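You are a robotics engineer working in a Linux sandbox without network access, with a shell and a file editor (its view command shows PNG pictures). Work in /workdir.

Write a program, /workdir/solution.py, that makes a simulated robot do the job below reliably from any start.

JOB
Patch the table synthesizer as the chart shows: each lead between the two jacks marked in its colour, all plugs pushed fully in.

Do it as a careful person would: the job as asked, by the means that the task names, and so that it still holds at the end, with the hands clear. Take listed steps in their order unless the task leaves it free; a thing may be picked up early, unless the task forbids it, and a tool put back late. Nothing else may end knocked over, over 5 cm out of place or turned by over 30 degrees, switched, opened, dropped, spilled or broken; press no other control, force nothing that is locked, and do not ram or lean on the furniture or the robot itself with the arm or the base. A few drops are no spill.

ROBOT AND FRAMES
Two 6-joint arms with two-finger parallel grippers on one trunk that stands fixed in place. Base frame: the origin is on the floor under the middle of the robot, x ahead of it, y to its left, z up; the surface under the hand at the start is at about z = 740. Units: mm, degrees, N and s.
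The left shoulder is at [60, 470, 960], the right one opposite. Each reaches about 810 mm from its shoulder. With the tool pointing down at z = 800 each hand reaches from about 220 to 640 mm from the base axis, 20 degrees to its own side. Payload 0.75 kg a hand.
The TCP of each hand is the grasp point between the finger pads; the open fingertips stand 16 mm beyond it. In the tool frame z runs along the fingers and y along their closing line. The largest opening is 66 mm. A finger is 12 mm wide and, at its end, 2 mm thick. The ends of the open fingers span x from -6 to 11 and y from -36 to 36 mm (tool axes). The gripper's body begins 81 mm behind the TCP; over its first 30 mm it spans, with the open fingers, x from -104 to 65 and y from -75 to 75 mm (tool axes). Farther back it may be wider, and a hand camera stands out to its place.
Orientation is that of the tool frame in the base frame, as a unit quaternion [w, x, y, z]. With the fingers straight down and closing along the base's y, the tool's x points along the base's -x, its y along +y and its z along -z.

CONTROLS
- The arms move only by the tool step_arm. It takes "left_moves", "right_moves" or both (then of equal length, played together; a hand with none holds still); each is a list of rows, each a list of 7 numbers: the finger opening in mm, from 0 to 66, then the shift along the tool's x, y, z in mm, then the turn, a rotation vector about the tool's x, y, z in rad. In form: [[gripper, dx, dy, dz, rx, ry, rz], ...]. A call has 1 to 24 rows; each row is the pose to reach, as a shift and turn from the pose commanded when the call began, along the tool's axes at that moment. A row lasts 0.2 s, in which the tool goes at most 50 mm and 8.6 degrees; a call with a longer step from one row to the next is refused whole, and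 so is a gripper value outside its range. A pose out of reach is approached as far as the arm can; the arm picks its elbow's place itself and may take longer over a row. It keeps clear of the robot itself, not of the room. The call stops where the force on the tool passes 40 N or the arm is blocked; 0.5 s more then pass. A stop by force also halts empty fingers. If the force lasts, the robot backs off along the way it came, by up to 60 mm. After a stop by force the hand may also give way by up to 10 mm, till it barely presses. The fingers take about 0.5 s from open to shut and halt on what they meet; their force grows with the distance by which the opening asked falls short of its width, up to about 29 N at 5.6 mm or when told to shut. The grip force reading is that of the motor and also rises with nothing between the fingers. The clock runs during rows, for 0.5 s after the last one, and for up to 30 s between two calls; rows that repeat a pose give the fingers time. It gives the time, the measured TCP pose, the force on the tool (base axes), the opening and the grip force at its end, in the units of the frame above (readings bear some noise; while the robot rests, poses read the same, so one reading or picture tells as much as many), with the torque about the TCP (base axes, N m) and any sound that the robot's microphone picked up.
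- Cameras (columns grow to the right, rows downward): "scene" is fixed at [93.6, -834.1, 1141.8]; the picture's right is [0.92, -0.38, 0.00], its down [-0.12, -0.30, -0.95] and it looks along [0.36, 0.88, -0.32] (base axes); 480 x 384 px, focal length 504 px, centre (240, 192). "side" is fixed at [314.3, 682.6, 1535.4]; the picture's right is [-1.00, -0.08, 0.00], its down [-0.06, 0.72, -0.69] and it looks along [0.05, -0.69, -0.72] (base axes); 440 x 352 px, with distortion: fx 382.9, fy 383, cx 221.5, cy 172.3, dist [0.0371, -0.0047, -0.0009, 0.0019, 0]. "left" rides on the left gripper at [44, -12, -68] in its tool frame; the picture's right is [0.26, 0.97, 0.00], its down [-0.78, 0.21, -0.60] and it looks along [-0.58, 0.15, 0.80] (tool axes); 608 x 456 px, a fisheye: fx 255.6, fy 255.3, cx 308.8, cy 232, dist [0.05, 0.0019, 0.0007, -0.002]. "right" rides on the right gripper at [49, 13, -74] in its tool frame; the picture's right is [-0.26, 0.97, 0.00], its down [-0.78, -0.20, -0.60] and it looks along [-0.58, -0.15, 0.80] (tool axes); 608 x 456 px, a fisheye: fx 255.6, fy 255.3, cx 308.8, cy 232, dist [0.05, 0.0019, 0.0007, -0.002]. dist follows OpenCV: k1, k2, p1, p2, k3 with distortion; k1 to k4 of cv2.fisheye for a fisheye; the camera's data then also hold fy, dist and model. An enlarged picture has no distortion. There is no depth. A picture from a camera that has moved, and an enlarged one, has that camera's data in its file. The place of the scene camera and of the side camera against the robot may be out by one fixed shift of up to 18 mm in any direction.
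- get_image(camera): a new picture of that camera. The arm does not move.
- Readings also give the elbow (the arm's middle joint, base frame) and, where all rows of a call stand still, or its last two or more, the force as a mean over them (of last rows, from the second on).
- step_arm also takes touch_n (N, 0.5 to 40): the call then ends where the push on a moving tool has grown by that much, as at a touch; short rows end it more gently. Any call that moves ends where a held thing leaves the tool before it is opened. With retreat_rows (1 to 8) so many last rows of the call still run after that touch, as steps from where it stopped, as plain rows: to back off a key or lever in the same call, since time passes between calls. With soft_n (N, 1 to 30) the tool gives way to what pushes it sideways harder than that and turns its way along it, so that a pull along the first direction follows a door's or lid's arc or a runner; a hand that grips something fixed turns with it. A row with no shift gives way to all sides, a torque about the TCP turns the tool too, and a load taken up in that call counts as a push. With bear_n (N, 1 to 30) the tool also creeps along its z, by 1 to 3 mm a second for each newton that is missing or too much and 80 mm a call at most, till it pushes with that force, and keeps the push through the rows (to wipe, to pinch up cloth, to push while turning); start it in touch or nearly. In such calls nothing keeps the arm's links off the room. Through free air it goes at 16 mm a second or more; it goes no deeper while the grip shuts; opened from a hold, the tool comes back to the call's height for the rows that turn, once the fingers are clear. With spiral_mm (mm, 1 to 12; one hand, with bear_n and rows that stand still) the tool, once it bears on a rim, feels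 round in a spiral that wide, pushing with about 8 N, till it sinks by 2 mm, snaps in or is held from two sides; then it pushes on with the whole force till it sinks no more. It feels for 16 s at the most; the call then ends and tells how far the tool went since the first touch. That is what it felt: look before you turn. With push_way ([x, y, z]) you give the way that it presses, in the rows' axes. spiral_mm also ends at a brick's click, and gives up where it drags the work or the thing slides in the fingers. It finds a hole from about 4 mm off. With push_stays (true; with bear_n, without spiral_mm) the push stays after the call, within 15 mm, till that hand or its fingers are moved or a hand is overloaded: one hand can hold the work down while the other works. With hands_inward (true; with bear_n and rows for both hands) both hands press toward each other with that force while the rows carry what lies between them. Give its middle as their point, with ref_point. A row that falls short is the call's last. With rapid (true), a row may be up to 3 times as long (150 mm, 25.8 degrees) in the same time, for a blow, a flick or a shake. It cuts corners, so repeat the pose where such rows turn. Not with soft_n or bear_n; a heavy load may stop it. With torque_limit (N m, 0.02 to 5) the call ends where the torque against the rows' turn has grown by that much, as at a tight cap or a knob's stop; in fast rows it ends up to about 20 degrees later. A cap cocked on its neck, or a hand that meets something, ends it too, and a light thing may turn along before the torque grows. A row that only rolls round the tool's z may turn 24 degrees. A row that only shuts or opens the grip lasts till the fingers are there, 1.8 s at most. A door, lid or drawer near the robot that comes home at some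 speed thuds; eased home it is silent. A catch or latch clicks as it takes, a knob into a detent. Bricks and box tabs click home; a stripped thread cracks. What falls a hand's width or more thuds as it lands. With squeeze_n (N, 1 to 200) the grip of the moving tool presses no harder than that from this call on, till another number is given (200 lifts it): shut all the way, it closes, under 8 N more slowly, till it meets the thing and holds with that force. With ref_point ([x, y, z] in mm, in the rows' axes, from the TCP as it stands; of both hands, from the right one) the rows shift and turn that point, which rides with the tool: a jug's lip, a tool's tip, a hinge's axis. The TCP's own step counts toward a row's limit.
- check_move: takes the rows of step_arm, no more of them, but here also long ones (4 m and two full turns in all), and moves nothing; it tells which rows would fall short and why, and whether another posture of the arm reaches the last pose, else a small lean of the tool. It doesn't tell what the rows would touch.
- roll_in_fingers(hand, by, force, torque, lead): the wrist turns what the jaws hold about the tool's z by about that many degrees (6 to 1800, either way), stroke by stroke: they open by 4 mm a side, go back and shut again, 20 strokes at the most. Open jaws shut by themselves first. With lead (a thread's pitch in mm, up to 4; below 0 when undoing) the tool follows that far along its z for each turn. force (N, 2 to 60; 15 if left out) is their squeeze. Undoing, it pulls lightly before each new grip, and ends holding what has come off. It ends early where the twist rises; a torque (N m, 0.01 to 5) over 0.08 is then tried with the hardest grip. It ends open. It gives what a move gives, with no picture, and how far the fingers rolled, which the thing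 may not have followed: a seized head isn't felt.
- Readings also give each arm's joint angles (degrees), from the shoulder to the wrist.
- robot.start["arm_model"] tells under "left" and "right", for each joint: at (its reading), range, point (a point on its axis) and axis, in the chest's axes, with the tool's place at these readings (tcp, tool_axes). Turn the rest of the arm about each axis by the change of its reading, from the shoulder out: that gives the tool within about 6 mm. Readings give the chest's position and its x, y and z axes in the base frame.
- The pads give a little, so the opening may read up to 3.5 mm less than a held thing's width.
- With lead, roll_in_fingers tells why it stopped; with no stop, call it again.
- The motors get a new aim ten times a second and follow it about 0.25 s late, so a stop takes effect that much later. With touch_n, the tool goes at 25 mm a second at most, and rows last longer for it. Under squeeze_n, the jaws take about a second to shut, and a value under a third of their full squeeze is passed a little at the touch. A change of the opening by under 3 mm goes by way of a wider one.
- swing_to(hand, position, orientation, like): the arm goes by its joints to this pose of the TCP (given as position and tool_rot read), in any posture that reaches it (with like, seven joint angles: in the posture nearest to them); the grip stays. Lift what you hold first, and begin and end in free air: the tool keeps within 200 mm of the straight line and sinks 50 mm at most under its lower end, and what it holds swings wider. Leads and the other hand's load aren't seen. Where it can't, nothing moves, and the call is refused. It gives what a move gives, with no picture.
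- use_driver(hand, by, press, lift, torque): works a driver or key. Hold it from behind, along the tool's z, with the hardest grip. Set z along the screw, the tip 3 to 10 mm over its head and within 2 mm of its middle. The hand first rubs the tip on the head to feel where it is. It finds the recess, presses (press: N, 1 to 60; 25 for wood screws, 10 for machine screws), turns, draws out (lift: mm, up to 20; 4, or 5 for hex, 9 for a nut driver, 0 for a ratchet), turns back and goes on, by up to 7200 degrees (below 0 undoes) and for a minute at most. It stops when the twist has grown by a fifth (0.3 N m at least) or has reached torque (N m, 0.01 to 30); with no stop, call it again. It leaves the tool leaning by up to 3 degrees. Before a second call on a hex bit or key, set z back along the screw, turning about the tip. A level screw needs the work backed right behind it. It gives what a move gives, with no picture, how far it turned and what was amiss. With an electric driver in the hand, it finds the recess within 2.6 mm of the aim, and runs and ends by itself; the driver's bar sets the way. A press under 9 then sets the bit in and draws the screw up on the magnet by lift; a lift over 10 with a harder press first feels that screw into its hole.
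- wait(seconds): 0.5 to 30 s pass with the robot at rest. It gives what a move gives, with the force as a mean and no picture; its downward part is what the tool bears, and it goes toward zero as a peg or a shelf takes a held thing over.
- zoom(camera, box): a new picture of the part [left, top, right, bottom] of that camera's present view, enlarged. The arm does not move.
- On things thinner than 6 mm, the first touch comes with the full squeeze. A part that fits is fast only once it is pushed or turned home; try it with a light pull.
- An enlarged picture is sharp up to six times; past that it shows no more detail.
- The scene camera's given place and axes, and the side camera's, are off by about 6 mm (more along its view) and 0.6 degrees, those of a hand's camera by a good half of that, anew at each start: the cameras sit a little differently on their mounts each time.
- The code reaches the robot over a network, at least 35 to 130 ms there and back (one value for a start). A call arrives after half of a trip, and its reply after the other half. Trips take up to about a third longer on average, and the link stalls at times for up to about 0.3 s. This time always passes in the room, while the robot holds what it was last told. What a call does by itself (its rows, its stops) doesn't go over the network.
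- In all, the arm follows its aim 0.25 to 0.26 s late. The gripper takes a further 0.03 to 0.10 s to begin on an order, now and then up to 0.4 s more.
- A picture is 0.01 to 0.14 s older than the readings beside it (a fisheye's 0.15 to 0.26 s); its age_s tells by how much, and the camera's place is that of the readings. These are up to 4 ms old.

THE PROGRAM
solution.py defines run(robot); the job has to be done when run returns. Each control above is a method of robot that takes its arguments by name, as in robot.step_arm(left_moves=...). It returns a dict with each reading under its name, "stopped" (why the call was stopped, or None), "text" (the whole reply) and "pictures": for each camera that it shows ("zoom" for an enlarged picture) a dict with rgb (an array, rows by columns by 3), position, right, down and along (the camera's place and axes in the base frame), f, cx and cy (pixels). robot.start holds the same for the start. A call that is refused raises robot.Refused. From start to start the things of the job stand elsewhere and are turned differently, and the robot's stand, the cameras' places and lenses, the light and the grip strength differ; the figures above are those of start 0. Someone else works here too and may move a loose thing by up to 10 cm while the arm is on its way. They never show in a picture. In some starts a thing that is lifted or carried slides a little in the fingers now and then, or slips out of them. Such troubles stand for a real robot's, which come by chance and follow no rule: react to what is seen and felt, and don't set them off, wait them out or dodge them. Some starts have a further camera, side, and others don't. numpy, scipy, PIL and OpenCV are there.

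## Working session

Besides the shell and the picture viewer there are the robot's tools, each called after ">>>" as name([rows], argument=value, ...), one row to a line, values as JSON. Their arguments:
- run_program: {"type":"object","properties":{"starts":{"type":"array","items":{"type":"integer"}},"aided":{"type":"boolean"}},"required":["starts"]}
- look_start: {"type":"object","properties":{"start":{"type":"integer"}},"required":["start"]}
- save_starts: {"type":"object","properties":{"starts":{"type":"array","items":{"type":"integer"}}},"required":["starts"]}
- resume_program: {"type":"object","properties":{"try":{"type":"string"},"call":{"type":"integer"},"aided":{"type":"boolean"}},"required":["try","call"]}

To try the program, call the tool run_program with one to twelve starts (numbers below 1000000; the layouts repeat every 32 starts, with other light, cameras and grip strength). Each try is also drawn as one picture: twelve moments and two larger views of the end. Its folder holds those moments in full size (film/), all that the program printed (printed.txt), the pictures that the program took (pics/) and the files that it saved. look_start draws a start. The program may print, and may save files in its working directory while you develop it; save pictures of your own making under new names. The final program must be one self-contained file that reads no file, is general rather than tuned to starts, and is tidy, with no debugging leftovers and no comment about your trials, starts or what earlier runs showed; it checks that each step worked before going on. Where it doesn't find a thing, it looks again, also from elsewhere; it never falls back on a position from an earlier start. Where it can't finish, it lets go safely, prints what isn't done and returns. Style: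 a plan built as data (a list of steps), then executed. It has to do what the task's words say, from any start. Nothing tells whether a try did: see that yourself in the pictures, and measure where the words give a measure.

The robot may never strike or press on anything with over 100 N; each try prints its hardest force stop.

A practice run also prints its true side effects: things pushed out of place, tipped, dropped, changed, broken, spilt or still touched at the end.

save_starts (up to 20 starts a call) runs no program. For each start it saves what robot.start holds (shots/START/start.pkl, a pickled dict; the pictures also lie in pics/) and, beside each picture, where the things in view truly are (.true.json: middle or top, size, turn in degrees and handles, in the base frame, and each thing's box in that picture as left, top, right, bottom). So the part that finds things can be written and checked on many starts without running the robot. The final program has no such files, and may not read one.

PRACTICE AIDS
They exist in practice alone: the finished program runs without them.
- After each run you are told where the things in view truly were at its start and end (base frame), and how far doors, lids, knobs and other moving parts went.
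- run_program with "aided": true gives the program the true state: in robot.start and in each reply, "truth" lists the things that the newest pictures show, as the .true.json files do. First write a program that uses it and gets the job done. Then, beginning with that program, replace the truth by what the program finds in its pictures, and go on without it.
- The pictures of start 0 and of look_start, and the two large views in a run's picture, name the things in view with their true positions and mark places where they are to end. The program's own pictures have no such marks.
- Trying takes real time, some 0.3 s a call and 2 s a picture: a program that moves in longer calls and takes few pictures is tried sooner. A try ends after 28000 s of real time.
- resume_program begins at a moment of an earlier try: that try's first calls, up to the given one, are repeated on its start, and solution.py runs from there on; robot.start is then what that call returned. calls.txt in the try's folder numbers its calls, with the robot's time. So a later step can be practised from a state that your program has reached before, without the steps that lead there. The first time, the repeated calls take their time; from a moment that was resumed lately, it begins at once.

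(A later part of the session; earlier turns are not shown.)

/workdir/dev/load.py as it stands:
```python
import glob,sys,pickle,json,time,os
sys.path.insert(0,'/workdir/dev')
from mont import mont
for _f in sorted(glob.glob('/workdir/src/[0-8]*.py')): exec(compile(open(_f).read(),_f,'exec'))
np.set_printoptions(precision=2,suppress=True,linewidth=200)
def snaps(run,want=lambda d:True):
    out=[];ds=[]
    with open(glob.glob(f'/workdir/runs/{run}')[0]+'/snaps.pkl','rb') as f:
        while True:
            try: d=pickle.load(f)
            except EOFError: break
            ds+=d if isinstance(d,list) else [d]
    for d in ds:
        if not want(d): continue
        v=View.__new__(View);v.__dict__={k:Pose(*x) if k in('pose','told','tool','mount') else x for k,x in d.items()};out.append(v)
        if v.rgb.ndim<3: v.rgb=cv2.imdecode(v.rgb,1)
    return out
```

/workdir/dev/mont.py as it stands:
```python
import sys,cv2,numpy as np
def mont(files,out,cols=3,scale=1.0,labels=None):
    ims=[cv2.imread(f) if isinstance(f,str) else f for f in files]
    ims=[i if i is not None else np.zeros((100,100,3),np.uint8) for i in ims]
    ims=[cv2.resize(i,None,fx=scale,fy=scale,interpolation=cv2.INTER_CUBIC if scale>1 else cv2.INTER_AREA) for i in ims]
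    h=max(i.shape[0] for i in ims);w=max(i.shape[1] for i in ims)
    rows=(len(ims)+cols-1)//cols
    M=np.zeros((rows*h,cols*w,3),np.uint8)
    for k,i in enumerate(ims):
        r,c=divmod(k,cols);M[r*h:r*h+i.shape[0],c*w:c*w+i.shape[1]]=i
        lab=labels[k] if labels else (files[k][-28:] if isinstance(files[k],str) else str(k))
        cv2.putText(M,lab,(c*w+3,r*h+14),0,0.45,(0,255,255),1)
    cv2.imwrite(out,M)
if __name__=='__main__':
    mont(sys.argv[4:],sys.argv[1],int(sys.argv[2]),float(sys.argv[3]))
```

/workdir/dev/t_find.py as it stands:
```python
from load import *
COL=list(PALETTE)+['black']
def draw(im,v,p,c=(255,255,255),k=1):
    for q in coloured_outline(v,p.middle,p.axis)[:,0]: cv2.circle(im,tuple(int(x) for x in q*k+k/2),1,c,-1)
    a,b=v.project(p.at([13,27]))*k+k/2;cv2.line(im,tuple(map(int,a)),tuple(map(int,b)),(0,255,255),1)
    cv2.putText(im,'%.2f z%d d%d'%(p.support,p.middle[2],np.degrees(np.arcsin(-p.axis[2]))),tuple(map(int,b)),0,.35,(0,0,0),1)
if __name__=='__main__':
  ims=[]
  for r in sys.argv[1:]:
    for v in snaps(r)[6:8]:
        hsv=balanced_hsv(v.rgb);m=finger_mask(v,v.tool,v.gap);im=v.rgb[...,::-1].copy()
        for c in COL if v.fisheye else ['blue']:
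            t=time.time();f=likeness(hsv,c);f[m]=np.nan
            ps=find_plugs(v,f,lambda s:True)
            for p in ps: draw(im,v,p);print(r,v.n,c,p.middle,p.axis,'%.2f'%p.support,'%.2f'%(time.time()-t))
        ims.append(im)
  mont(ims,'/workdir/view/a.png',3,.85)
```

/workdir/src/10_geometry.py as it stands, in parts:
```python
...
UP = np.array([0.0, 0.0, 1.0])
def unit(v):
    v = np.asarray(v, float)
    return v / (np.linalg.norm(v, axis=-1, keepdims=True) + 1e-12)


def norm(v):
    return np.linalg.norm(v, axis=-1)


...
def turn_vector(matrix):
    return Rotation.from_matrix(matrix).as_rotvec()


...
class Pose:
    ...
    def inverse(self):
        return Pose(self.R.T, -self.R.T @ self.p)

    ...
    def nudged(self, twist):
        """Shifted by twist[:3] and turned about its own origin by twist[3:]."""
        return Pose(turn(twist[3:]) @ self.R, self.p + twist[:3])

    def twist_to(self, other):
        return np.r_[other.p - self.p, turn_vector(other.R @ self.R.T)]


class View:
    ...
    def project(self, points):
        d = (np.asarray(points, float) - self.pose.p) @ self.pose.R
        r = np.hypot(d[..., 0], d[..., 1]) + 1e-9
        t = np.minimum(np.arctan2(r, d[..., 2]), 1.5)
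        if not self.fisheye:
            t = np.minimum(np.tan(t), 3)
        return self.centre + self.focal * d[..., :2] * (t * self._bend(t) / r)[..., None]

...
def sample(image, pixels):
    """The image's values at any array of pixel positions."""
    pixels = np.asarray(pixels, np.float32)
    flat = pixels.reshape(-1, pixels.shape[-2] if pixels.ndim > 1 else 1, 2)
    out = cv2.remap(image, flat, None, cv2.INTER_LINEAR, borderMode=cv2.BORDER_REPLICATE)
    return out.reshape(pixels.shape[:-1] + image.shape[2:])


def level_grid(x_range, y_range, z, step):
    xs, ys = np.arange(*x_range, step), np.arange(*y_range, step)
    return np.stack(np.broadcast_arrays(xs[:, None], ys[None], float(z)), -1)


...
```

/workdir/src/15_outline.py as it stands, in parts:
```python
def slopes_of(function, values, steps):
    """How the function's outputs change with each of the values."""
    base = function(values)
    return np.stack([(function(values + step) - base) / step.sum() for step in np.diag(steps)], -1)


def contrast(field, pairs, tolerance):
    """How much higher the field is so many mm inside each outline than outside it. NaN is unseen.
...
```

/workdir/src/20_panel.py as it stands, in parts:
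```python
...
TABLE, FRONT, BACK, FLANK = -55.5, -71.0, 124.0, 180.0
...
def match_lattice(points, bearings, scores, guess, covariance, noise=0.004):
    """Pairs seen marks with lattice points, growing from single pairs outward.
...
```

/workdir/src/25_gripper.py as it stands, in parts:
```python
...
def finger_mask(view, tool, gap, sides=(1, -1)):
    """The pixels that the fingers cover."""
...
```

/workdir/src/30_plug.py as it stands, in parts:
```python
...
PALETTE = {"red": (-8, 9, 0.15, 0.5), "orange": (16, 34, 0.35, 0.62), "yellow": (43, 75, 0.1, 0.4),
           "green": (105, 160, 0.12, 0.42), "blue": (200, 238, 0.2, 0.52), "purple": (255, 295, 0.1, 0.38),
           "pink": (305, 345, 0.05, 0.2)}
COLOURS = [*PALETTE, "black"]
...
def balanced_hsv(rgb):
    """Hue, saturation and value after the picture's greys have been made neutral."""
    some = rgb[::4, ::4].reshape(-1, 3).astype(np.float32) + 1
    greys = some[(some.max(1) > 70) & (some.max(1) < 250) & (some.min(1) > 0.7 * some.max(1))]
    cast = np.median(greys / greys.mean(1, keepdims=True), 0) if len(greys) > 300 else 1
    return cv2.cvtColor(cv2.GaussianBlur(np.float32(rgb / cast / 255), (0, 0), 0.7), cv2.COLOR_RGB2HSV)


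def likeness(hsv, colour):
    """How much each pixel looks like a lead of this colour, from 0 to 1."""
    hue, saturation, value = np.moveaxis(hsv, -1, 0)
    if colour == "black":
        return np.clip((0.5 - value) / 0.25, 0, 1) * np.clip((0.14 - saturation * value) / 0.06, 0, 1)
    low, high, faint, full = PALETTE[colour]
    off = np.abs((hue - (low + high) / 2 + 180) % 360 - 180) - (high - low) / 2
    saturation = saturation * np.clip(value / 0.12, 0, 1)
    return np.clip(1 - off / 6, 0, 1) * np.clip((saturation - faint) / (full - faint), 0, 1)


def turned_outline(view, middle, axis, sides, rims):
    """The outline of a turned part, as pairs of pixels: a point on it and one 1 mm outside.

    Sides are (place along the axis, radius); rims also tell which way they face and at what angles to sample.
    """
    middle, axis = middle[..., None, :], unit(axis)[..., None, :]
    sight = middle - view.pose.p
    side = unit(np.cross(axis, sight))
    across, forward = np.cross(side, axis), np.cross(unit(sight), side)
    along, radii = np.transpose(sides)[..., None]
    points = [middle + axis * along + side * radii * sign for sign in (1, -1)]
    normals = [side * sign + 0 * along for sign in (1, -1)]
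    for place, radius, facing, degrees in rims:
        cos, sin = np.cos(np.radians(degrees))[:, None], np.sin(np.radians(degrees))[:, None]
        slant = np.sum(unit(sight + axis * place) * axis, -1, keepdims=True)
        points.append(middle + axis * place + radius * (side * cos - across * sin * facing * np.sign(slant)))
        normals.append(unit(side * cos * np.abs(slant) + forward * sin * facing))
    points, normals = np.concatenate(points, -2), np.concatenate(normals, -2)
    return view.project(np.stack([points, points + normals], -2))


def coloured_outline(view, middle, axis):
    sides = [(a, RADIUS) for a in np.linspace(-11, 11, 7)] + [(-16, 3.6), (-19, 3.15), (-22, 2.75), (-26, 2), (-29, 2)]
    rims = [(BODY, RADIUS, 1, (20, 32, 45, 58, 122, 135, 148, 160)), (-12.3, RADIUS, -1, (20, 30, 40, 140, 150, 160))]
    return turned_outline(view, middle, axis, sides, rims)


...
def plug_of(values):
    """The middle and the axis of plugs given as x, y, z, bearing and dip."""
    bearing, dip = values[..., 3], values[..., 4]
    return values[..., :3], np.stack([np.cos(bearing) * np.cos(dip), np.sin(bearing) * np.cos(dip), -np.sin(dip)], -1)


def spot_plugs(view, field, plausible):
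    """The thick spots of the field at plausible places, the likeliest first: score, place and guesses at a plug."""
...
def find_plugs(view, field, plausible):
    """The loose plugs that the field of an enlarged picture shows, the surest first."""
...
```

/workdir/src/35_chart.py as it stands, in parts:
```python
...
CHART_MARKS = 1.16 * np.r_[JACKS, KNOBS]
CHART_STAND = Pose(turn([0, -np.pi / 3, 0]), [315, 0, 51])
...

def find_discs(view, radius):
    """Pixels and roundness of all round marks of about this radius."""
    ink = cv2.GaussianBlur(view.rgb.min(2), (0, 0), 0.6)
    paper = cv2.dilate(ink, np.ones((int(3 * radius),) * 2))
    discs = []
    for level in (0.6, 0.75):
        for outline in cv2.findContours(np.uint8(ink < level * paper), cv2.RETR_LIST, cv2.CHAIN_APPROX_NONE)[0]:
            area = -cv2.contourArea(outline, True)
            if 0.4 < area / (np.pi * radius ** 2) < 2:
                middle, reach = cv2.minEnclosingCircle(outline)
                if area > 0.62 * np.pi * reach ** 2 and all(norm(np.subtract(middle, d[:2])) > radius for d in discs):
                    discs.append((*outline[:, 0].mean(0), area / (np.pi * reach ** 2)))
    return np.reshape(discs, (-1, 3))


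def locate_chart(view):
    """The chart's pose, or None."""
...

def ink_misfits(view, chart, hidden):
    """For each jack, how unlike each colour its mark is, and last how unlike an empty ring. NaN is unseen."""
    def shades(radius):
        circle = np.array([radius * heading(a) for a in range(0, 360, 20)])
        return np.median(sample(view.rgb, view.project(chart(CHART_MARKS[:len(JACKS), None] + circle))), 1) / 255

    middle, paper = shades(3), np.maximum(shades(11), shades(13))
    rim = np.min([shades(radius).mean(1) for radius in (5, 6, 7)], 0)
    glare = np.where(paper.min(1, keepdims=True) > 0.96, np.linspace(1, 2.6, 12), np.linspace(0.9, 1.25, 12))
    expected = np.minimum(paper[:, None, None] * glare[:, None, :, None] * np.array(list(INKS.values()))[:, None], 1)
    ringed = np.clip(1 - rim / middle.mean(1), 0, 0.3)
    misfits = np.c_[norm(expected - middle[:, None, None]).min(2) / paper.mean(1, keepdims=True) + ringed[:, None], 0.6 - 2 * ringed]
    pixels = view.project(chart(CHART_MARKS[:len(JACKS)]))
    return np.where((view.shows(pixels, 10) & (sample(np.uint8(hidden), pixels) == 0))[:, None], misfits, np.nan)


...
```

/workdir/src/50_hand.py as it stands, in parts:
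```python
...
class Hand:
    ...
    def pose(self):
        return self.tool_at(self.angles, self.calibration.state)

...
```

View /workdir/view/a.png

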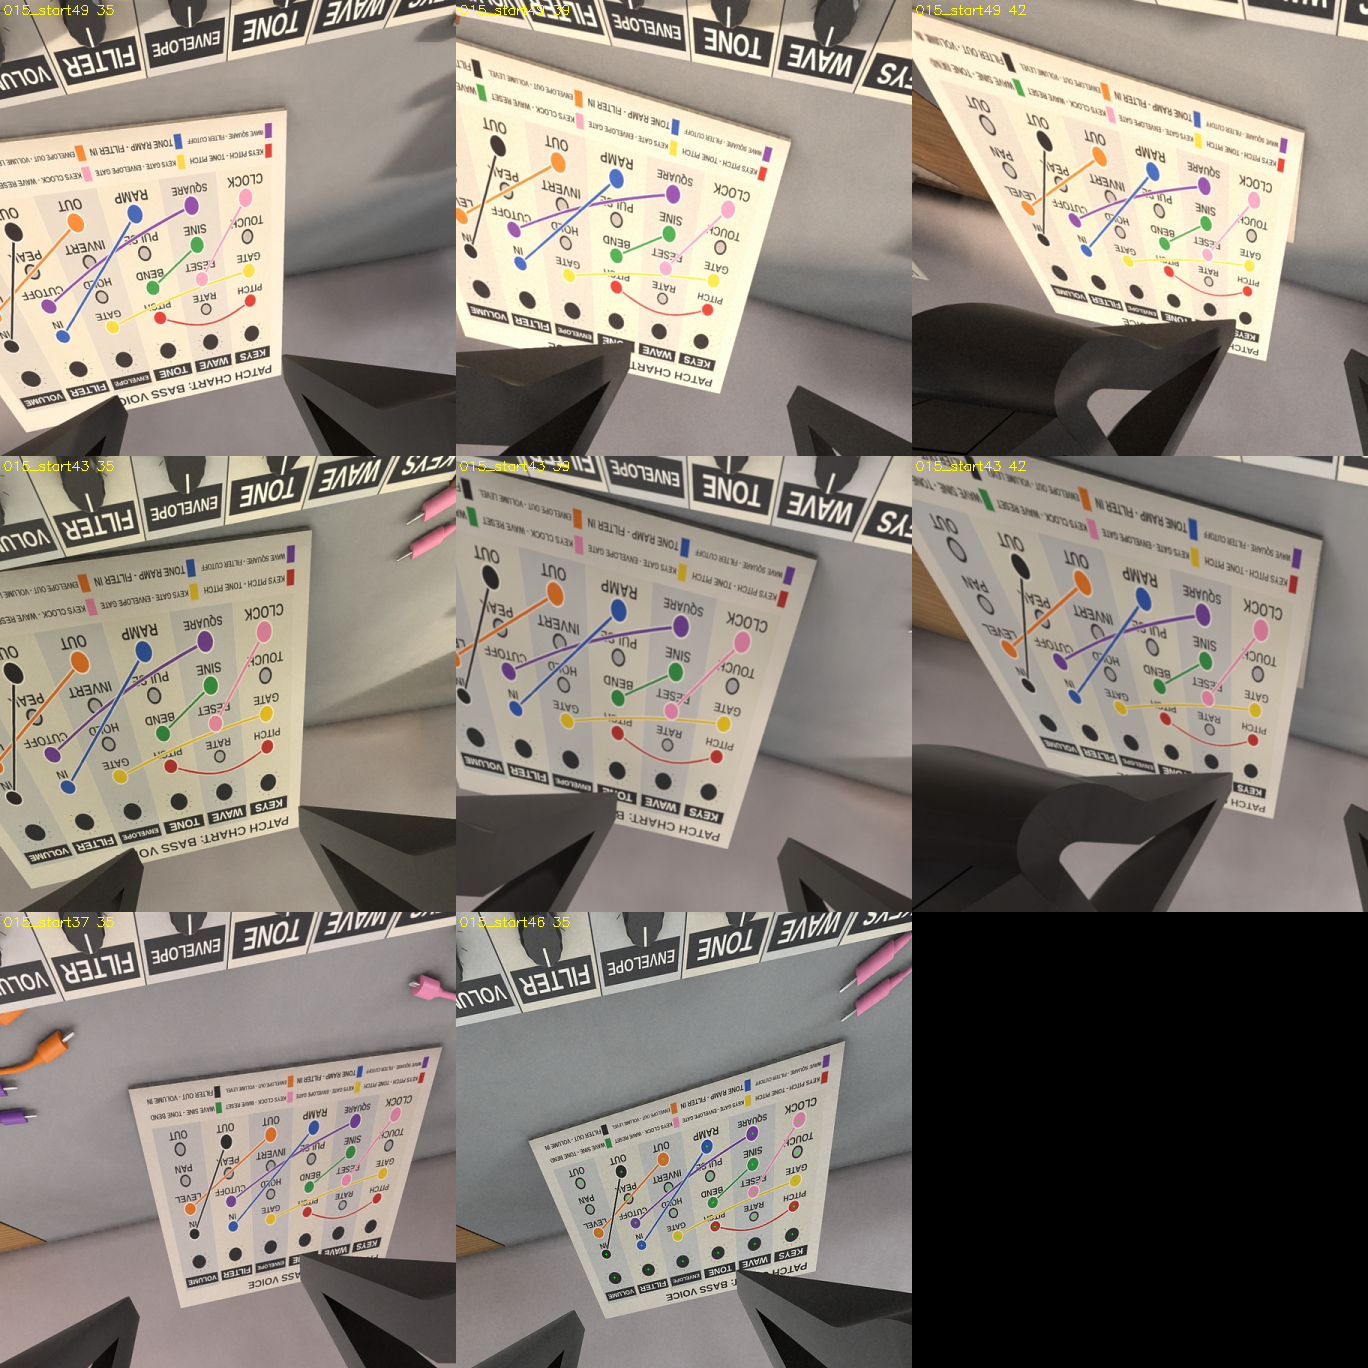

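```bash
cd /workdir/dev && cat t_chart2.py | head -30; cat > t6.py <<'E'
from load import *
for r in sorted(glob.glob('../runs/015_*')):
    r=r.split('/')[-1]
    for v in snaps(r,lambda d:d['by']=='read_chart'):
        out=[]
        for x in (250,330,410):
          for y in (-120,0,120):
            CHART_STAND.p[:2]=x,y;t=time.time()
            ch=locate_chart(v);n=len(find_discs(v, 8.7 * v.focal[0] / norm(CHART_STAND.p - v.pose.p)))
            out.append('%d%s'%(n,'+' if ch else '-'))
            if ch: last=ch
        print(r,v.n,' '.join(out),last.p.round(),np.degrees(turn_vector(last.R@CHART_STAND.R.T)).round(),'%.2f'%(time.time()-t))
E
python3 t6.py
```

```text
from load import *
CH={'red':(0,8),'yellow':(1,12),'pink':(3,5),'green':(6,9),'blue':(11,16),'purple':(7,17),'black':(19,20),'orange':(15,21)}
acc={c:[] for c in CH}
for r in sys.argv[1:]:
    for v in snaps(r,lambda d:d['tag']=='chart' and not d['fisheye'] or d['by']=='read_chart' and not d['fisheye']):
        t=time.time();c=locate_chart(v);n=len(find_discs(v, 8.7 * v.focal[0] / norm(CHART_STAND.p - v.pose.p)))
        if c is None: print(r,v.hand,n,None);continue
        m=ink_misfits(v,c,finger_mask(v,v.tool,v.gap));p=patches_from(np.nan_to_num(m,nan=1))
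        true=np.full(24,8)
        for k,col in enumerate(INKS): true[list(CH[col])]=k
        own=m[range(24),true];o=m.copy();o[range(24),true]=9
        print(r,v.hand,n,c.p,'%.2fs'%(time.time()-t),p==CH if p else p,'unseen',np.isnan(own).sum(),'worst %.2f margin %.2f'%(np.nanmax(own),np.nanmin(o.min(1)-own)),np.nanargmin(o.min(1)-own))
        sh=lambda radius:np.median(sample(v.rgb, v.project(c(CHART_MARKS[:24, None] + np.array([radius * heading(a) for a in range(0, 360, 20)])))), 1) / 255
        pa=np.maximum(sh(11),sh(13));ra=sh(3)/pa
        for col in CH: acc[col]+=[ra[j] for j in CH[col] if pa[j].max()<.97 and np.isfinite(own[j])]
for c in acc: print(c,np.median(acc[c],0),np.std(acc[c],0))
015_start34 35 22- 22- 23+ 24+ 24+ 23+ 23+ 23+ 20+ [359.  -6.  52.] [ -0.  -0. -20.] 0.19
015_start37 35 21- 21- 21- 22- 22- 25- 22- 22- 17- [359.  -6.  52.] [ -0.  -0. -20.] 0.14
015_start37 39 29+ 29+ 29+ 33+ 30+ 29+ 24+ 32+ 32+ [343. 112.  52.] [ 0. -0. -4.] 0.26
015_start40 35 28+ 28+ 29+ 26+ 26+ 26+ 23+ 22+ 20- [309.   6.  52.] [ -0.  -0. -10.] 0.13
015_start41 35 27+ 27+ 28+ 29+ 29+ 27+ 20+ 19- 19- [306. -81.  52.] [ 0.  0. -3.] 0.13
015_start42 35 30+ 30+ 28+ 24+ 24+ 20- 17- 17- 15- [288. -24.  52.] [ 0. -0. -8.] 0.11
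015_start43 35 27- 27- 21- 19- 19- 15- 10- 10- 10- [288. -24.  52.] [ 0. -0. -8.] 0.04
015_start43 39 14- 19- 19- 10- 12- 12- 3- 7- 7- [288. -24.  52.] [ 0. -0. -8.] 0.03
015_start43 42 4- 8- 9- 1- 4- 5- 1- 1- 2- [288. -24.  52.] [ 0. -0. -8.] 0.03
015_start43 46 15- 16- 9- 10- 9- 5- 5- 4- 3- [288. -24.  52.] [ 0. -0. -8.] 0.03
015_start43 49 28+ 28+ 27- 20- 21- 20- 13- 14- 13- [ 242. -116.   52.] [-0. -1. -3.] 0.10
015_start46 35 27+ 27+ 27+ 28+ 28+ 28+ 26+ 26+ 21+ [352.  30.  53.] [-0. -0.  7.] 0.15
015_start46 39 28+ 28+ 28+ 34+ 29+ 28+ 26+ 30+ 30+ [352.  28.  53.] [-0. -0.  7.] 0.26
015_start47 35 28+ 28+ 28+ 29+ 29+ 33+ 34+ 34+ 27+ [352. -33.  52.] [-0. -0.  3.] 0.18
015_start48 35 28+ 28+ 31+ 33+ 33+ 30+ 25+ 25+ 23- [310. -95.  52.] [-0. -0. -0.] 0.12
015_start49 35 28+ 27+ 24- 21- 21- 20- 15- 15- 14- [ 266. -130.   51.] [-0. -1. -5.] 0.10
015_start49 39 19- 19- 19- 13- 15- 15- 8- 10- 10- [ 266. -130.   51.] [-0. -1. -5.] 0.03
015_start49 42 6- 10- 10- 5- 6- 11- 2- 4- 5- [ 266. -130.   51.] [-0. -1. -5.] 0.04
015_start49 46 19- 18- 11- 15- 11- 7- 7- 7- 5- [ 266. -130.   51.] [-0. -1. -5.] 0.03
015_start49 49 29+ 28+ 28- 20- 20- 19+ 16- 17- 16- [272. -65.  51.] [-0.  0. -5.] 0.09
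015_start49 53 28- 26- 27- 21- 23- 22- 15- 17- 16- [272. -65.  51.] [-0.  0. -5.] 0.13
015_start52 35 27+ 27+ 30+ 29+ 29+ 27+ 24+ 23+ 22- [319. -27.  53.] [  0.  -0. -10.] 0.15
015_start53 35 27+ 27+ 27+ 27+ 27+ 29+ 26+ 26+ 24+ [340. -68.  52.] [-0. -0. 12.] 0.22
```

```bash
cd /workdir && python3 - <<'E'
import re
s=open('src/35_chart.py').read()
a=s.index('def find_discs');b=s.index('def ink_misfits')
s=s[:a]+'''def find_discs(view, stand):
    """Bearings and roundness of all marks that would be round on a chart standing about there."""
    grid = stand(level_grid((-220, 220), (-360, 360), 0, 1))
    ink = cv2.GaussianBlur(sample(view.rgb.min(2), view.project(grid)), (0, 0), 0.6)
    paper = cv2.dilate(ink, np.ones((27, 27)))
    discs = np.zeros((0, 3))
    for level in (0.6, 0.75):
        for outline in cv2.findContours(np.uint8(ink < level * paper), cv2.RETR_LIST, cv2.CHAIN_APPROX_NONE)[0]:
            area = -cv2.contourArea(outline, True)
            middle, reach = cv2.minEnclosingCircle(outline)
            if max(80, 0.65 * np.pi * reach ** 2) < area < 500 and np.all(norm(discs[:, :2] - middle) > 9):
                discs = np.r_[discs, [[*outline[:, 0].mean(0), area / (np.pi * reach ** 2)]]]
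    return unit(view.pose.inverse()(stand((discs - [360, 220, 0])[:, [1, 0, 2]] * [1, 1, 0]))), discs[:, 2]


def locate_chart(view, stand):
    """The pose of the chart if it is found near this one."""
    bearings, roundness = find_discs(view, stand)
    if len(bearings) < 12:
        return None
    guess = stand.inverse() @ view.pose
    spread = np.array([60, 80, 4, 0.01, 0.03, 0.25])
    slopes = spread * slopes_of(lambda twist: guess.twist_to(stand.nudged(twist).inverse() @ view.pose),
                                np.zeros(6), spread * 1e-3)
    camera, pairs, lead = match_lattice(CHART_MARKS, bearings, roundness, guess,
                                        slopes @ slopes.T + np.diag(np.repeat([25, 0.04], 3) ** 2))
    return view.pose @ camera.inverse() if len(pairs) >= 14 and lead > 10 else None


'''+s[b:]
s=s.replace("ringed = np.clip(1 - rim / middle.mean(1), 0, 0.3)","ringed = np.clip(1.5 * (middle.mean(1) - rim) / paper.mean(1) - 0.06, 0, 0.3)")
open('src/35_chart.py','w').write(s)
E
cd dev; sed -i 's/t=time.time();c=locate_chart(v);n=len(.*$/t=time.time();c=locate_chart(v,CHART_STAND);n=len(find_discs(v,CHART_STAND)[0])/' t_chart2.py; python3 t_chart2.py $(cd ../runs; ls -d 015_* 014_* 013_*)
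```

```text
Traceback (most recent call last):
  File "/workdir/dev/t_chart2.py", line 5, in <module>
    for v in snaps(r,lambda d:d['tag']=='chart' and not d['fisheye'] or d['by']=='read_chart' and not d['fisheye']):
             ~~~~~^^^^^^^^^^^^^^^^^^^^^^^^^^^^^^^^^^^^^^^^^^^^^^^^^^^^^^^^^^^^^^^^^^^^^^^^^^^^^^^^^^^^^^^^^^^^^^^^^
  File "/workdir/dev/load.py", line 8, in snaps
    with open(glob.glob(f'/workdir/runs/{run}')[0]+'/snaps.pkl','rb') as f:
         ~~~~^^^^^^^^^^^^^^^^^^^^^^^^^^^^^^^^^^^^^^^^^^^^^^^^^^^^^^^^
FileNotFoundError: [Errno 2] No such file or directory: '/workdir/runs/013_start14/snaps.pkl'
```

```bash
cd /workdir/dev; python3 t_chart2.py $(cd ../runs; ls -d 015_* 014_* )
```

```text
014_start14 right 30 [351.51  30.35  52.31] 0.84s True unseen 0 worst 0.04 margin 0.19 1
014_start19 right 27 [340.72 -55.17  53.  ] 0.88s True unseen 0 worst 0.05 margin 0.27 15
014_start2 right 28 [358.2   -6.2   52.91] 0.53s True unseen 0 worst 0.03 margin 0.28 21
014_start2 left 28 [358.82  -5.63  51.91] 0.97s True unseen 0 worst 0.05 margin 0.26 1
014_start29 right 33 [313.9  -63.57  51.48] 0.47s True unseen 0 worst 0.03 margin 0.28 21
015_start34 right 26 [358.02  -6.39  51.9 ] 0.71s True unseen 0 worst 0.22 margin 0.25 1
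015_start37 right 29 [341.6  110.9   52.17] 0.77s True unseen 0 worst 0.03 margin 0.26 21
015_start37 left 30 [342.69 111.77  51.98] 0.53s True unseen 0 worst 0.03 margin 0.18 1
015_start40 right 30 [308.04   6.48  52.4 ] 0.63s True unseen 0 worst 0.04 margin 0.18 1
015_start41 right 31 [305.78 -81.02  52.46] 0.45s True unseen 0 worst 0.03 margin 0.17 1
015_start42 right 30 [287.42 -23.49  52.4 ] 0.54s True unseen 0 worst 0.08 margin 0.13 1
015_start43 right 23 [ 240.68 -114.9    51.13] 0.55s None unseen 3 worst 0.04 margin 0.26 1
015_start43 left 22 [ 239.53 -113.53   50.34] 0.97s None unseen 4 worst 0.04 margin 0.29 1
015_start43 left 22 None
015_start43 right 20 None
015_start43 right 26 [ 241.89 -115.5    52.12] 1.05s True unseen 0 worst 0.04 margin 0.23 1
015_start46 right 30 [351.8   30.24  52.8 ] 0.87s True unseen 0 worst 0.12 margin 0.28 0
015_start46 left 30 [351.79  27.96  52.94] 0.49s True unseen 0 worst 0.04 margin 0.28 15
015_start47 right 30 [351.67 -32.84  52.63] 0.78s True unseen 0 worst 0.05 margin 0.19 1
015_start48 right 31 [309.68 -95.39  52.13] 0.44s True unseen 0 worst 0.09 margin 0.14 1
015_start49 right 25 [ 265.72 -129.95   51.37] 0.53s None unseen 3 worst 0.16 margin 0.06 1
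015_start49 left 25 [ 265.57 -130.3    51.08] 0.92s None unseen 3 worst 0.15 margin 0.07 1
015_start49 left 23 None
015_start49 right 19 None
015_start49 right 29 [ 265.84 -130.17   51.1 ] 0.75s True unseen 0 worst 0.16 margin 0.07 1
015_start49 left 30 [ 266.6  -130.4    51.95] 0.79s None unseen 2 worst 0.16 margin 0.05 1
015_start52 right 31 [319.05 -27.11  53.02] 0.55s True unseen 0 worst 0.06 margin 0.15 1
015_start53 right 30 [340.26 -68.29  52.7 ] 0.59s True unseen 0 worst 0.03 margin 0.25 21
red [0.87 0.28 0.27] [0.02 0.01 0.01]
yellow [1.06 0.96 0.19] [0.05 0.03 0.04]
pink [1.08 0.71 0.93] [0.05 0.03 0.01]
green [0.28 0.72 0.38] [0.02 0.02 0.01]
blue [0.25 0.44 0.91] [0.01 0.01 0.01]
purple [0.58 0.35 0.82] [0.03 0.01 0.01]
black [0.24 0.24 0.25] [0.02 0.01 0.01]
orange [1.14 0.62 0.22] [0.02 0.01 0.02]
```

```bash
cd /workdir/dev; cat > t6.py <<'E'
from load import *
ims=[];labs=[]
for r,h in (('015_start34','right'),('015_start40','left'),('015_start41','left'),('015_start42','right'),('015_start43','left'),('015_start46','left')):
    for v in snaps(r,lambda d:d['tag']=='survey' and d['hand']==h and not d['fisheye']):
        ims.append(np.ascontiguousarray(v.rgb[...,::-1]));labs.append(r+' %d'%v.n);print(v.rgb.shape,v.focal,v.pose.p)
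mont(ims,'/workdir/view/a.png',4,.7,labs)
E
python3 t6.py
```

```text
(608, 608, 3) [472.9 472.9] [  50.53 -298.93  271.04]
(608, 608, 3) [424.4 424.4] [  50.53 -298.93  271.04]
(608, 608, 3) [483.7 483.7] [ 48.78 297.03 271.57]
(608, 608, 3) [421.7 421.7] [ 48.78 297.03 271.57]
(608, 608, 3) [482.1 482.1] [ 49.42 297.62 270.44]
(608, 608, 3) [418.3 418.3] [ 49.42 297.62 270.44]
(608, 608, 3) [481.3 481.3] [  47.41 -298.98  271.18]
(608, 608, 3) [419.4 419.4] [  47.41 -298.98  271.18]
(608, 608, 3) [481.9 481.9] [ 47.19 296.98 268.34]
(608, 608, 3) [269.7 269.7] [ 47.19 296.98 268.34]
(608, 608, 3) [488.9 488.9] [ 50.56 295.07 269.97]
(608, 608, 3) [269.1 269.1] [ 50.56 295.07 269.97]
```

View /workdir/view/a.png

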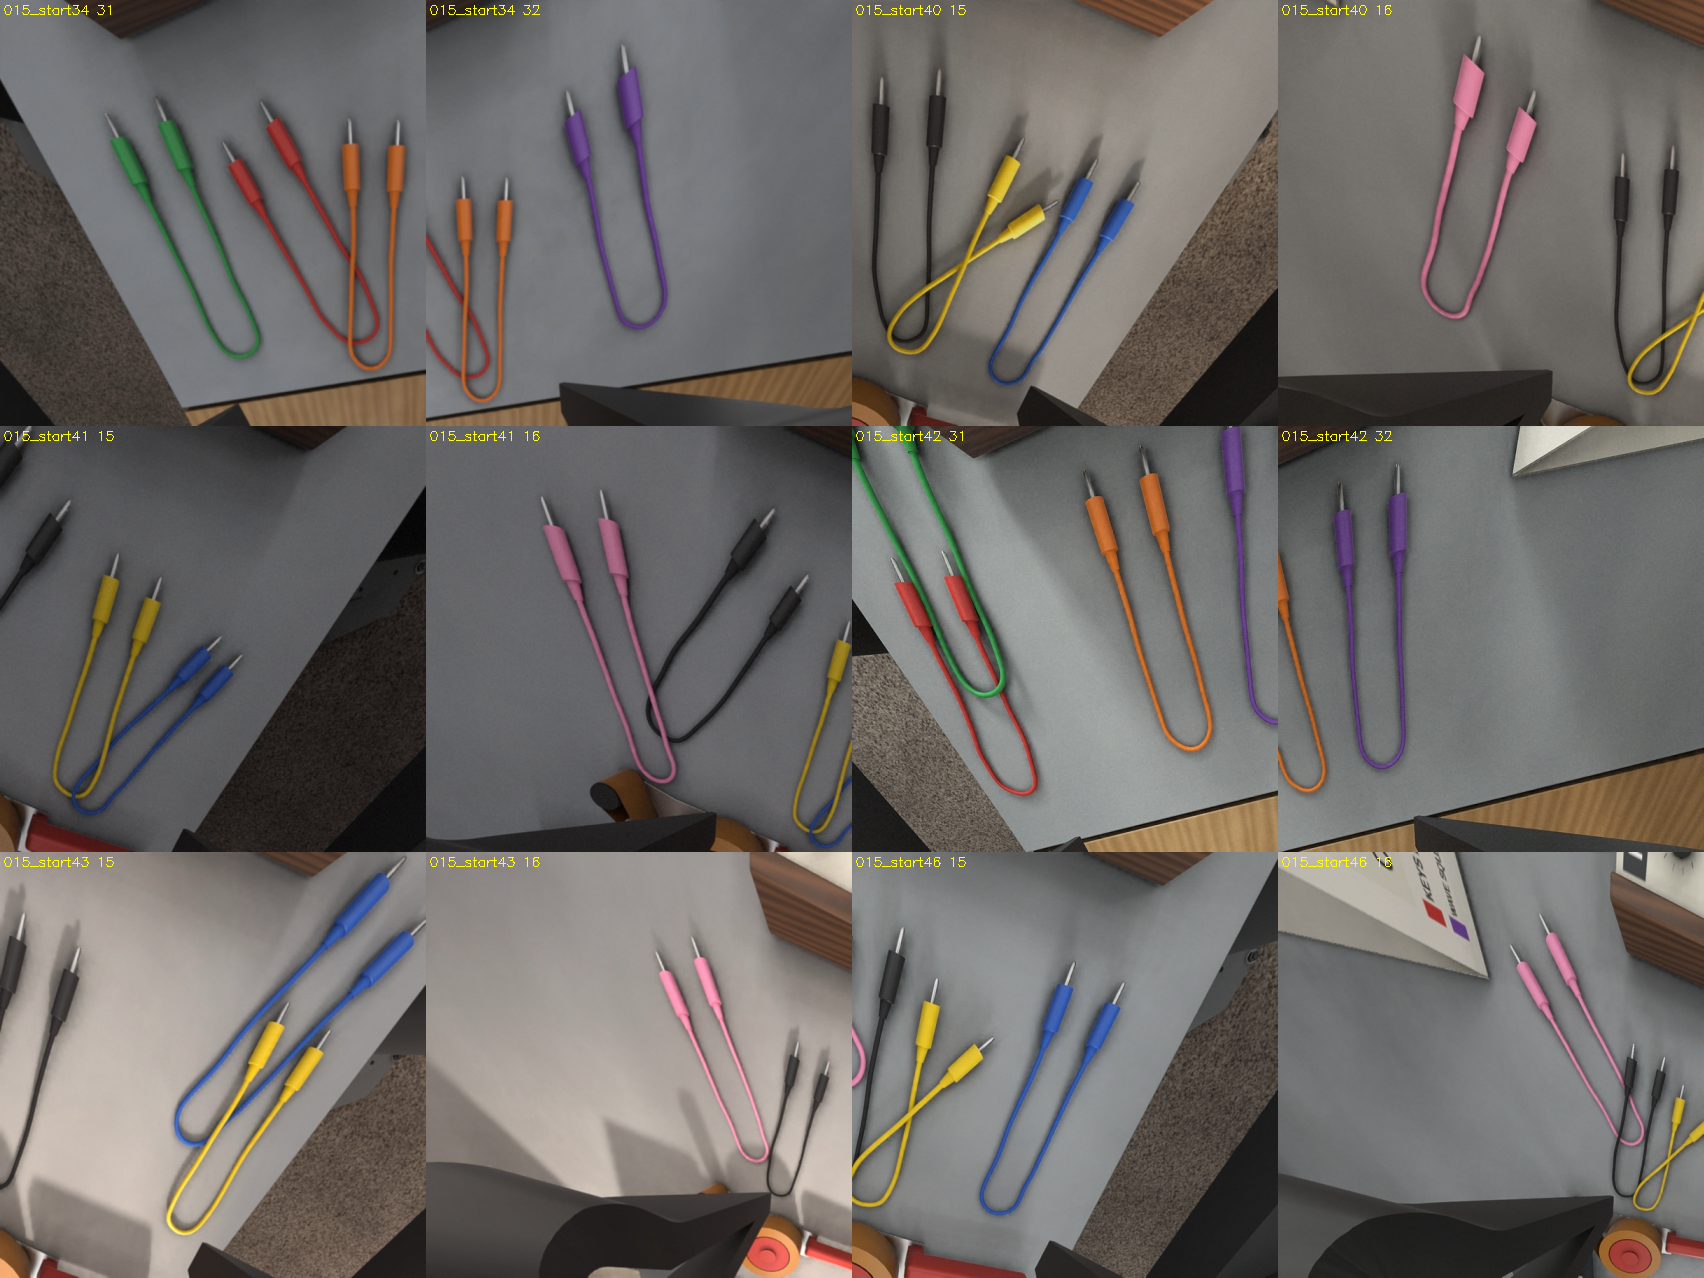

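```bash
cd /workdir && python3 - <<'E'
s=open('src/30_plug.py').read()
a=s.index('def likeness');b=s.index('def turned_outline')
s=s[:a]+'''def colour_fields(view, hidden, colours=COLOURS):
    """For each colour, how much each pixel looks like a lead of it, from 0 to 1. NaN is unseen."""
    def square(pixels):
        return np.ones((max(int(pixels), 3),) * 2)

    hue, saturation, value = np.moveaxis(balanced_hsv(view.rgb), -1, 0)
    fields = {}
    for colour in colours:
        if colour == "black":
            width = 30 * view.focal[0] / (view.pose.p[2] - TABLE)
            backdrop = cv2.morphologyEx(np.where(hidden, np.median(value[~hidden]), value), cv2.MORPH_CLOSE, square(width))
            strength = (backdrop - value) / (backdrop + 0.03)
            likely = np.clip((strength - 0.15) / 0.25, 0, 1) * np.clip((0.05 + (0.25 - saturation) * value) / 0.03, 0, 1)
        else:
            low, high, faint, full = PALETTE[colour]
            off = np.abs((hue - (low + high) / 2 + 180) % 360 - 180) - (high - low) / 2
            strength = saturation * value
            likely = np.clip(1 - off / 6, 0, 1) * np.clip((np.minimum(saturation, strength / 0.12) - faint) / (full - faint), 0, 1)
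        nearby = cv2.dilate(strength * (likely > 0.5), square(view.focal[0] / 55))
        fields[colour] = np.minimum(1.5 * likely, 1) * np.clip(strength / np.maximum(0.75 * nearby, 0.05), 0, 1)
        fields[colour][hidden] = np.nan
    return fields


def crossings(fields):
    """The pairs of colours (lower, upper) of leads that lie across each other: the upper cuts the lower in pieces."""
    pieces = {}
    for colour, field in fields.items():
        _, labels, stats, _ = cv2.connectedComponentsWithStats(cv2.erode(np.uint8(field > 0.8), np.ones((2, 2))))
        pieces[colour] = labels * (stats[labels, cv2.CC_STAT_AREA] > 60)
    halos = {colour: cv2.dilate(np.uint8(labels > 0), np.ones((9, 9))) for colour, labels in pieces.items()}
    cuts = {(a, b): len(np.unique(pieces[a][halos[b] * pieces[a] > 0])) for a in fields for b in fields}
    return {(a, b) for a, b in cuts if cuts[a, b] > cuts[b, a]}


'''+s[b:]
open('src/30_plug.py','w').write(s)
E
cd dev; cat > t6.py <<'E'
from load import *
from t_find import draw
ims=[];labs=[]
for r in sorted(glob.glob('../runs/015_*')):
    r=r.split('/')[-1]
    for v in snaps(r,lambda d:d['tag']=='survey' and not d['fisheye']):
        t=time.time();F=colour_fields(v,finger_mask(v,v.tool,v.gap));c=crossings(F);t=time.time()-t
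        P={k:find_plugs(v,f,lambda s:-230<s[0]<320 and abs(s[1])<520) for k,f in F.items()}
        print(r[-2:],v.hand[0],v.n,c or '','%.1f'%t,' '.join(k[:3]+':'+','.join('%.2f'%p.support for p in ps) for k,ps in P.items() if ps))
        if v.hand=='left' and v.n==16: ims.append(cv2.cvtColor(np.uint8(np.nan_to_num(F['black'],nan=.2)*255),cv2.COLOR_GRAY2BGR));labs.append(r)
mont(ims,'/workdir/view/a.png',4,.55,labs)
E
python3 t6.py
```

```text
34 l 15 {('black', 'yellow'), ('black', 'blue')} 0.1 blu:0.59,0.57
34 l 16 {('black', 'pink')} 0.1 
34 r 31 {('red', 'orange'), ('black', 'orange'), ('black', 'red'), ('black', 'green')} 0.1 red:0.51,0.49 ora:0.60,0.59 gre:0.56,0.54
34 r 32 {('red', 'orange'), ('black', 'orange'), ('black', 'red'), ('black', 'purple')} 0.1 ora:0.56,0.55 pur:0.62,0.58
37 l 15 {('black', 'orange'), ('black', 'yellow'), ('black', 'blue')} 0.1 yel:0.45,0.44 blu:0.65,0.64 bla:0.44
37 l 16 {('black', 'pink')} 0.1 
37 r 31 {('red', 'green'), ('black', 'green'), ('black', 'red')} 0.1 red:0.66,0.59 gre:0.59,0.59
37 r 32 {('black', 'red'), ('black', 'orange'), ('black', 'purple'), ('black', 'green')} 0.1 red:0.60 pur:0.59,0.49
40 l 15 {('black', 'yellow'), ('black', 'blue')} 0.1 blu:0.57,0.54
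40 l 16 {('black', 'yellow'), ('black', 'pink')} 0.1 pin:0.47
40 r 31 {('black', 'red'), ('black', 'orange'), ('black', 'green')} 0.1 red:0.53,0.51 ora:0.62,0.61 gre:0.51,0.51
40 r 32 {('black', 'orange'), ('black', 'purple')} 0.1 ora:0.57 pur:0.59,0.57
41 l 15 {('black', 'orange'), ('black', 'yellow'), ('black', 'blue')} 0.1 yel:0.42,0.41 blu:0.50,0.50
41 l 16 {('black', 'orange'), ('black', 'yellow'), ('black', 'blue'), ('black', 'pink'), ('yellow', 'blue')} 0.1 pin:0.44,0.44
41 r 31 {('black', 'green'), ('red', 'orange'), ('black', 'red'), ('black', 'orange'), ('black', 'purple')} 0.1 red:0.48,0.48 ora:0.59,0.56 gre:0.52,0.52
41 r 32 {('black', 'orange'), ('black', 'purple')} 0.1 ora:0.50 pur:0.50,0.48
42 l 15 {('black', 'orange'), ('black', 'yellow'), ('black', 'blue')} 0.1 yel:0.43,0.42 blu:0.63,0.61
42 l 16 {('black', 'orange'), ('black', 'pink')} 0.1 
42 r 31 {('black', 'green'), ('red', 'green'), ('black', 'red'), ('black', 'orange'), ('black', 'purple')} 0.1 red:0.58,0.57 ora:0.68,0.67 pur:0.62
42 r 32 {('black', 'orange'), ('black', 'purple')} 0.1 pur:0.63,0.60
43 l 15 {('black', 'yellow'), ('blue', 'yellow'), ('black', 'blue')} 0.1 yel:0.41,0.41 blu:0.62,0.58
43 l 16 {('black', 'pink'), ('orange', 'red')} 0.1 
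43 r 31 {('black', 'red'), ('black', 'orange'), ('black', 'purple'), ('black', 'green')} 0.1 red:0.64,0.61 ora:0.68,0.67 gre:0.49 pur:0.54,0.53
43 r 32 {('black', 'purple')} 0.1 pur:0.51,0.50
46 l 15 {('black', 'orange'), ('black', 'yellow'), ('black', 'blue'), ('black', 'pink')} 0.1 yel:0.44,0.44 blu:0.64,0.61
46 l 16 {('black', 'orange'), ('black', 'yellow'), ('black', 'pink')} 0.1 
46 r 31 {('black', 'red'), ('black', 'orange'), ('black', 'green')} 0.1 red:0.65,0.62 ora:0.71 gre:0.58,0.57
46 r 32 {('black', 'red'), ('black', 'orange'), ('black', 'purple')} 0.1 red:0.59 ora:0.66,0.65 pur:0.61,0.61
47 l 15 {('black', 'yellow'), ('black', 'blue')} 0.1 yel:0.44,0.43 blu:0.65,0.65
47 l 16 {('black', 'pink')} 0.1 
47 r 31 {('black', 'red'), ('black', 'orange'), ('black', 'green')} 0.1 red:0.61,0.57 gre:0.58,0.58
47 r 32 {('black', 'red'), ('black', 'orange'), ('black', 'purple')} 0.1 red:0.55 ora:0.64,0.59
48 l 15 {('black', 'yellow'), ('black', 'blue')} 0.1 yel:0.44,0.43 blu:0.61,0.60
48 l 16 {('black', 'pink')} 0.1 
48 r 31 {('black', 'red'), ('black', 'orange'), ('black', 'green')} 0.1 red:0.62,0.62 gre:0.61,0.57
48 r 32 {('purple', 'orange'), ('orange', 'red'), ('black', 'red'), ('black', 'orange'), ('black', 'purple')} 0.1 red:0.57,0.46 ora:0.67,0.58 pur:0.66,0.51
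49 l 15 {('black', 'yellow'), ('black', 'blue')} 0.1 yel:0.45,0.44 blu:0.56,0.54
49 l 16 {('black', 'orange'), ('black', 'yellow'), ('black', 'pink')} 0.1 pin:0.49,0.45
49 r 31 {('black', 'red'), ('black', 'orange'), ('black', 'purple'), ('black', 'green')} 0.1 red:0.56,0.54 ora:0.59,0.56 gre:0.56,0.54
49 r 32 {('black', 'orange'), ('black', 'purple')} 0.1 ora:0.54 pur:0.53,0.52
52 l 15 {('black', 'yellow'), ('black', 'blue')} 0.1 yel:0.54,0.54 blu:0.64,0.62 bla:0.41
52 l 16 {('black', 'orange'), ('black', 'pink')} 0.1 pin:0.55,0.51
52 r 31 {('black', 'red'), ('black', 'orange'), ('black', 'green')} 0.1 red:0.54,0.54 ora:0.69,0.65 gre:0.57,0.55
52 r 32 {('black', 'red'), ('black', 'orange'), ('black', 'purple')} 0.1 ora:0.62,0.60 pur:0.67,0.62
53 l 15 {('black', 'red'), ('black', 'orange'), ('black', 'yellow'), ('black', 'blue')} 0.1 yel:0.50,0.50 blu:0.60,0.59 bla:0.47
53 l 16 {('black', 'pink')} 0.1 bla:0.45,0.44
53 r 31 {('black', 'red'), ('black', 'orange'), ('black', 'green')} 0.1 red:0.56,0.54 ora:0.68,0.67 gre:0.47,0.46
53 r 32 {('black', 'orange'), ('black', 'purple')} 0.1 ora:0.63,0.61 pur:0.61,0.49
```

View /workdir/view/a.png

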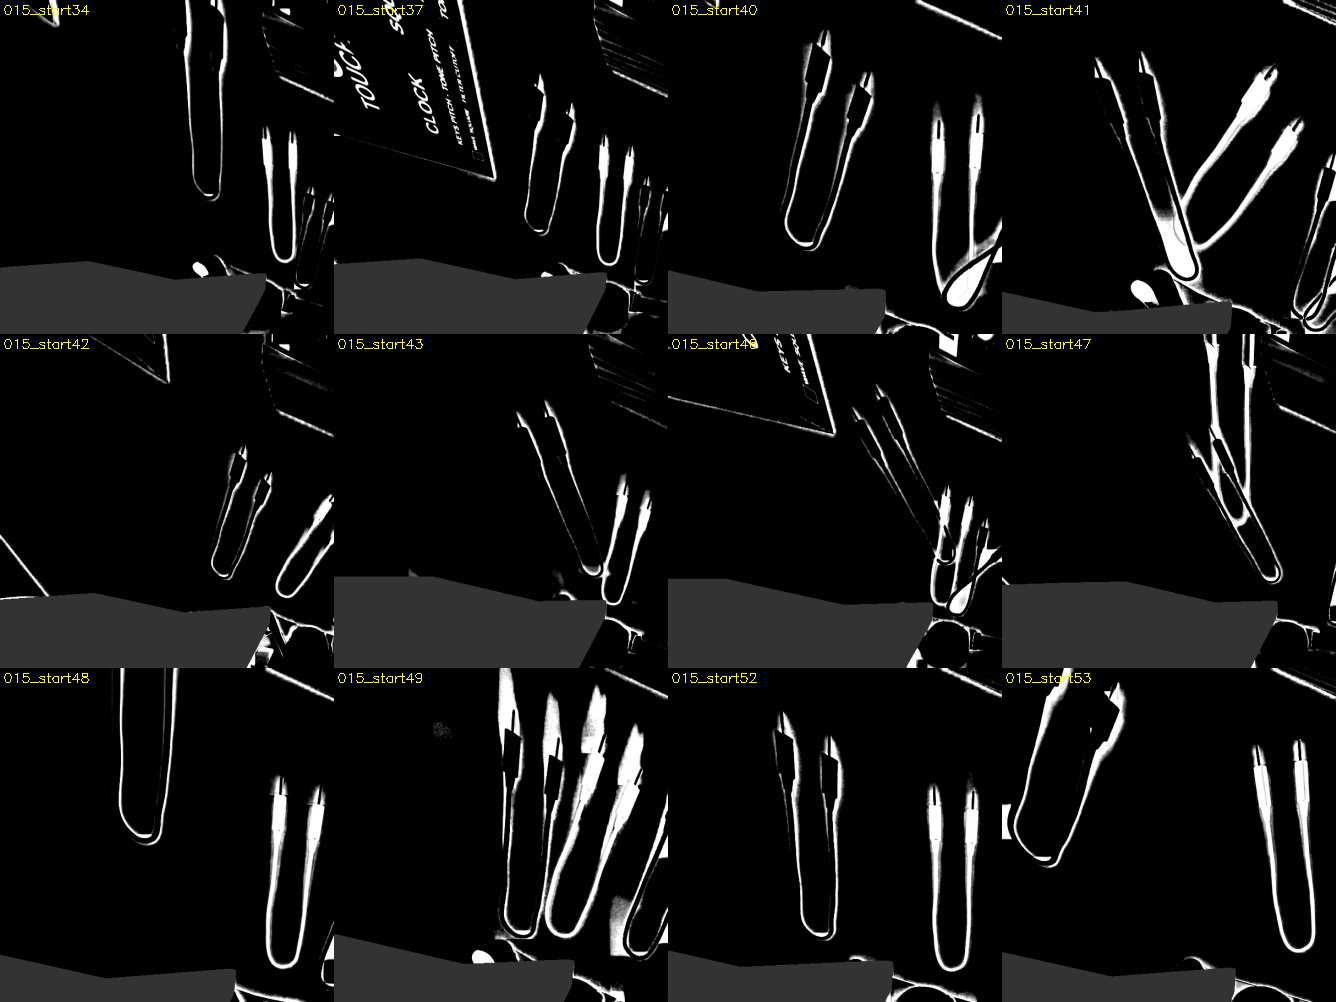

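```bash
cd /workdir/dev; cat > t7.py <<'E'
from load import *
ims=[];labs=[]
for r in sorted(glob.glob('../runs/015_*')):
    r=r.split('/')[-1];best=None
    for v in snaps(r,lambda d:d['tag']=='survey' and not d['fisheye'] and d['hand']=='left'):
        hid=finger_mask(v,v.tool,v.gap);f=colour_fields(v,hid,['black'])['black']
        for sc,spot,g in spot_plugs(v,f,lambda s:20<s[0]<230 and 190<abs(s[1])<380)[:1]:
            if best is None or sc>best[0]: best=(sc,spot,g,v,hid)
    sc,spot,g,v,hid=best
    val=balanced_hsv(v.rgb)[...,2]
    sco=contrast(colour_fields(v,hid,['black'])['black'],coloured_outline(v,*plug_of(g)),2.5);m,a=plug_of(g[np.argmax(sco)])
    side=unit(np.cross(a,UP));pr=sample(val,v.project(m+np.arange(-20,21,2)[:,None]*side))
    print(r[-2:],'med %.2f'%np.median(val[~hid]),' '.join('%2.0f'%(100*x) for x in pr))
    u=v.project(spot).astype(int);ims.append(cv2.getRectSubPix(v.rgb,(110,110),tuple(map(float,u)))[...,::-1].copy());labs.append(r)
mont(ims,'/workdir/view/a.png',6,2,labs)
E
python3 t7.py
```

```text
34 med 0.54 59 60 60 58 56 52 46 26 24 24 24 18 19 34 41 48 52 53 55 56 55
37 med 0.57 60 57 56 53 49 41 36 24 15 18 23 26 25 22 21 49 57 59 60 61 62
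40 med 0.43 46 47 46 45 44 41 37 25 17 19 19 16 14 28 35 40 44 45 47 46 47
41 med 0.40 41 41 41 41 40 38 38 33 27 22 13 11 14 33 35 37 39 39 39 40 40
42 med 0.54 57 56 53 49 45 42 37 31 19 21 23 26 25 24 38 46 50 52 53 52 49
43 med 0.61 71 72 71 70 69 67 62 49 24 23 27 24 21 39 52 57 61 64 66 68 69
46 med 0.48 49 49 48 48 47 45 42 39 35 32 23 15 21 42 45 47 50 51 52 52 52
47 med 0.45 44 45 45 45 43 38 33 29 22 17 16 17 15 14 15 48 84 78 45 14 14
48 med 0.54 56 57 57 56 55 52 47 38 29 14 20 20 21 37 45 52 54 58 60 60 60
49 med 0.46 56 55 55 54 51 51 45 29 30 31 31 32 33 38 52 54 56 56 56 57 55
52 med 0.57 65 65 64 64 63 63 57 45 31 21 22 19 26 43 46 53 57 60 63 62 64
53 med 0.55 59 60 62 62 61 59 57 49 38 24 20 22 17 42 49 53 60 60 61 62 63
```

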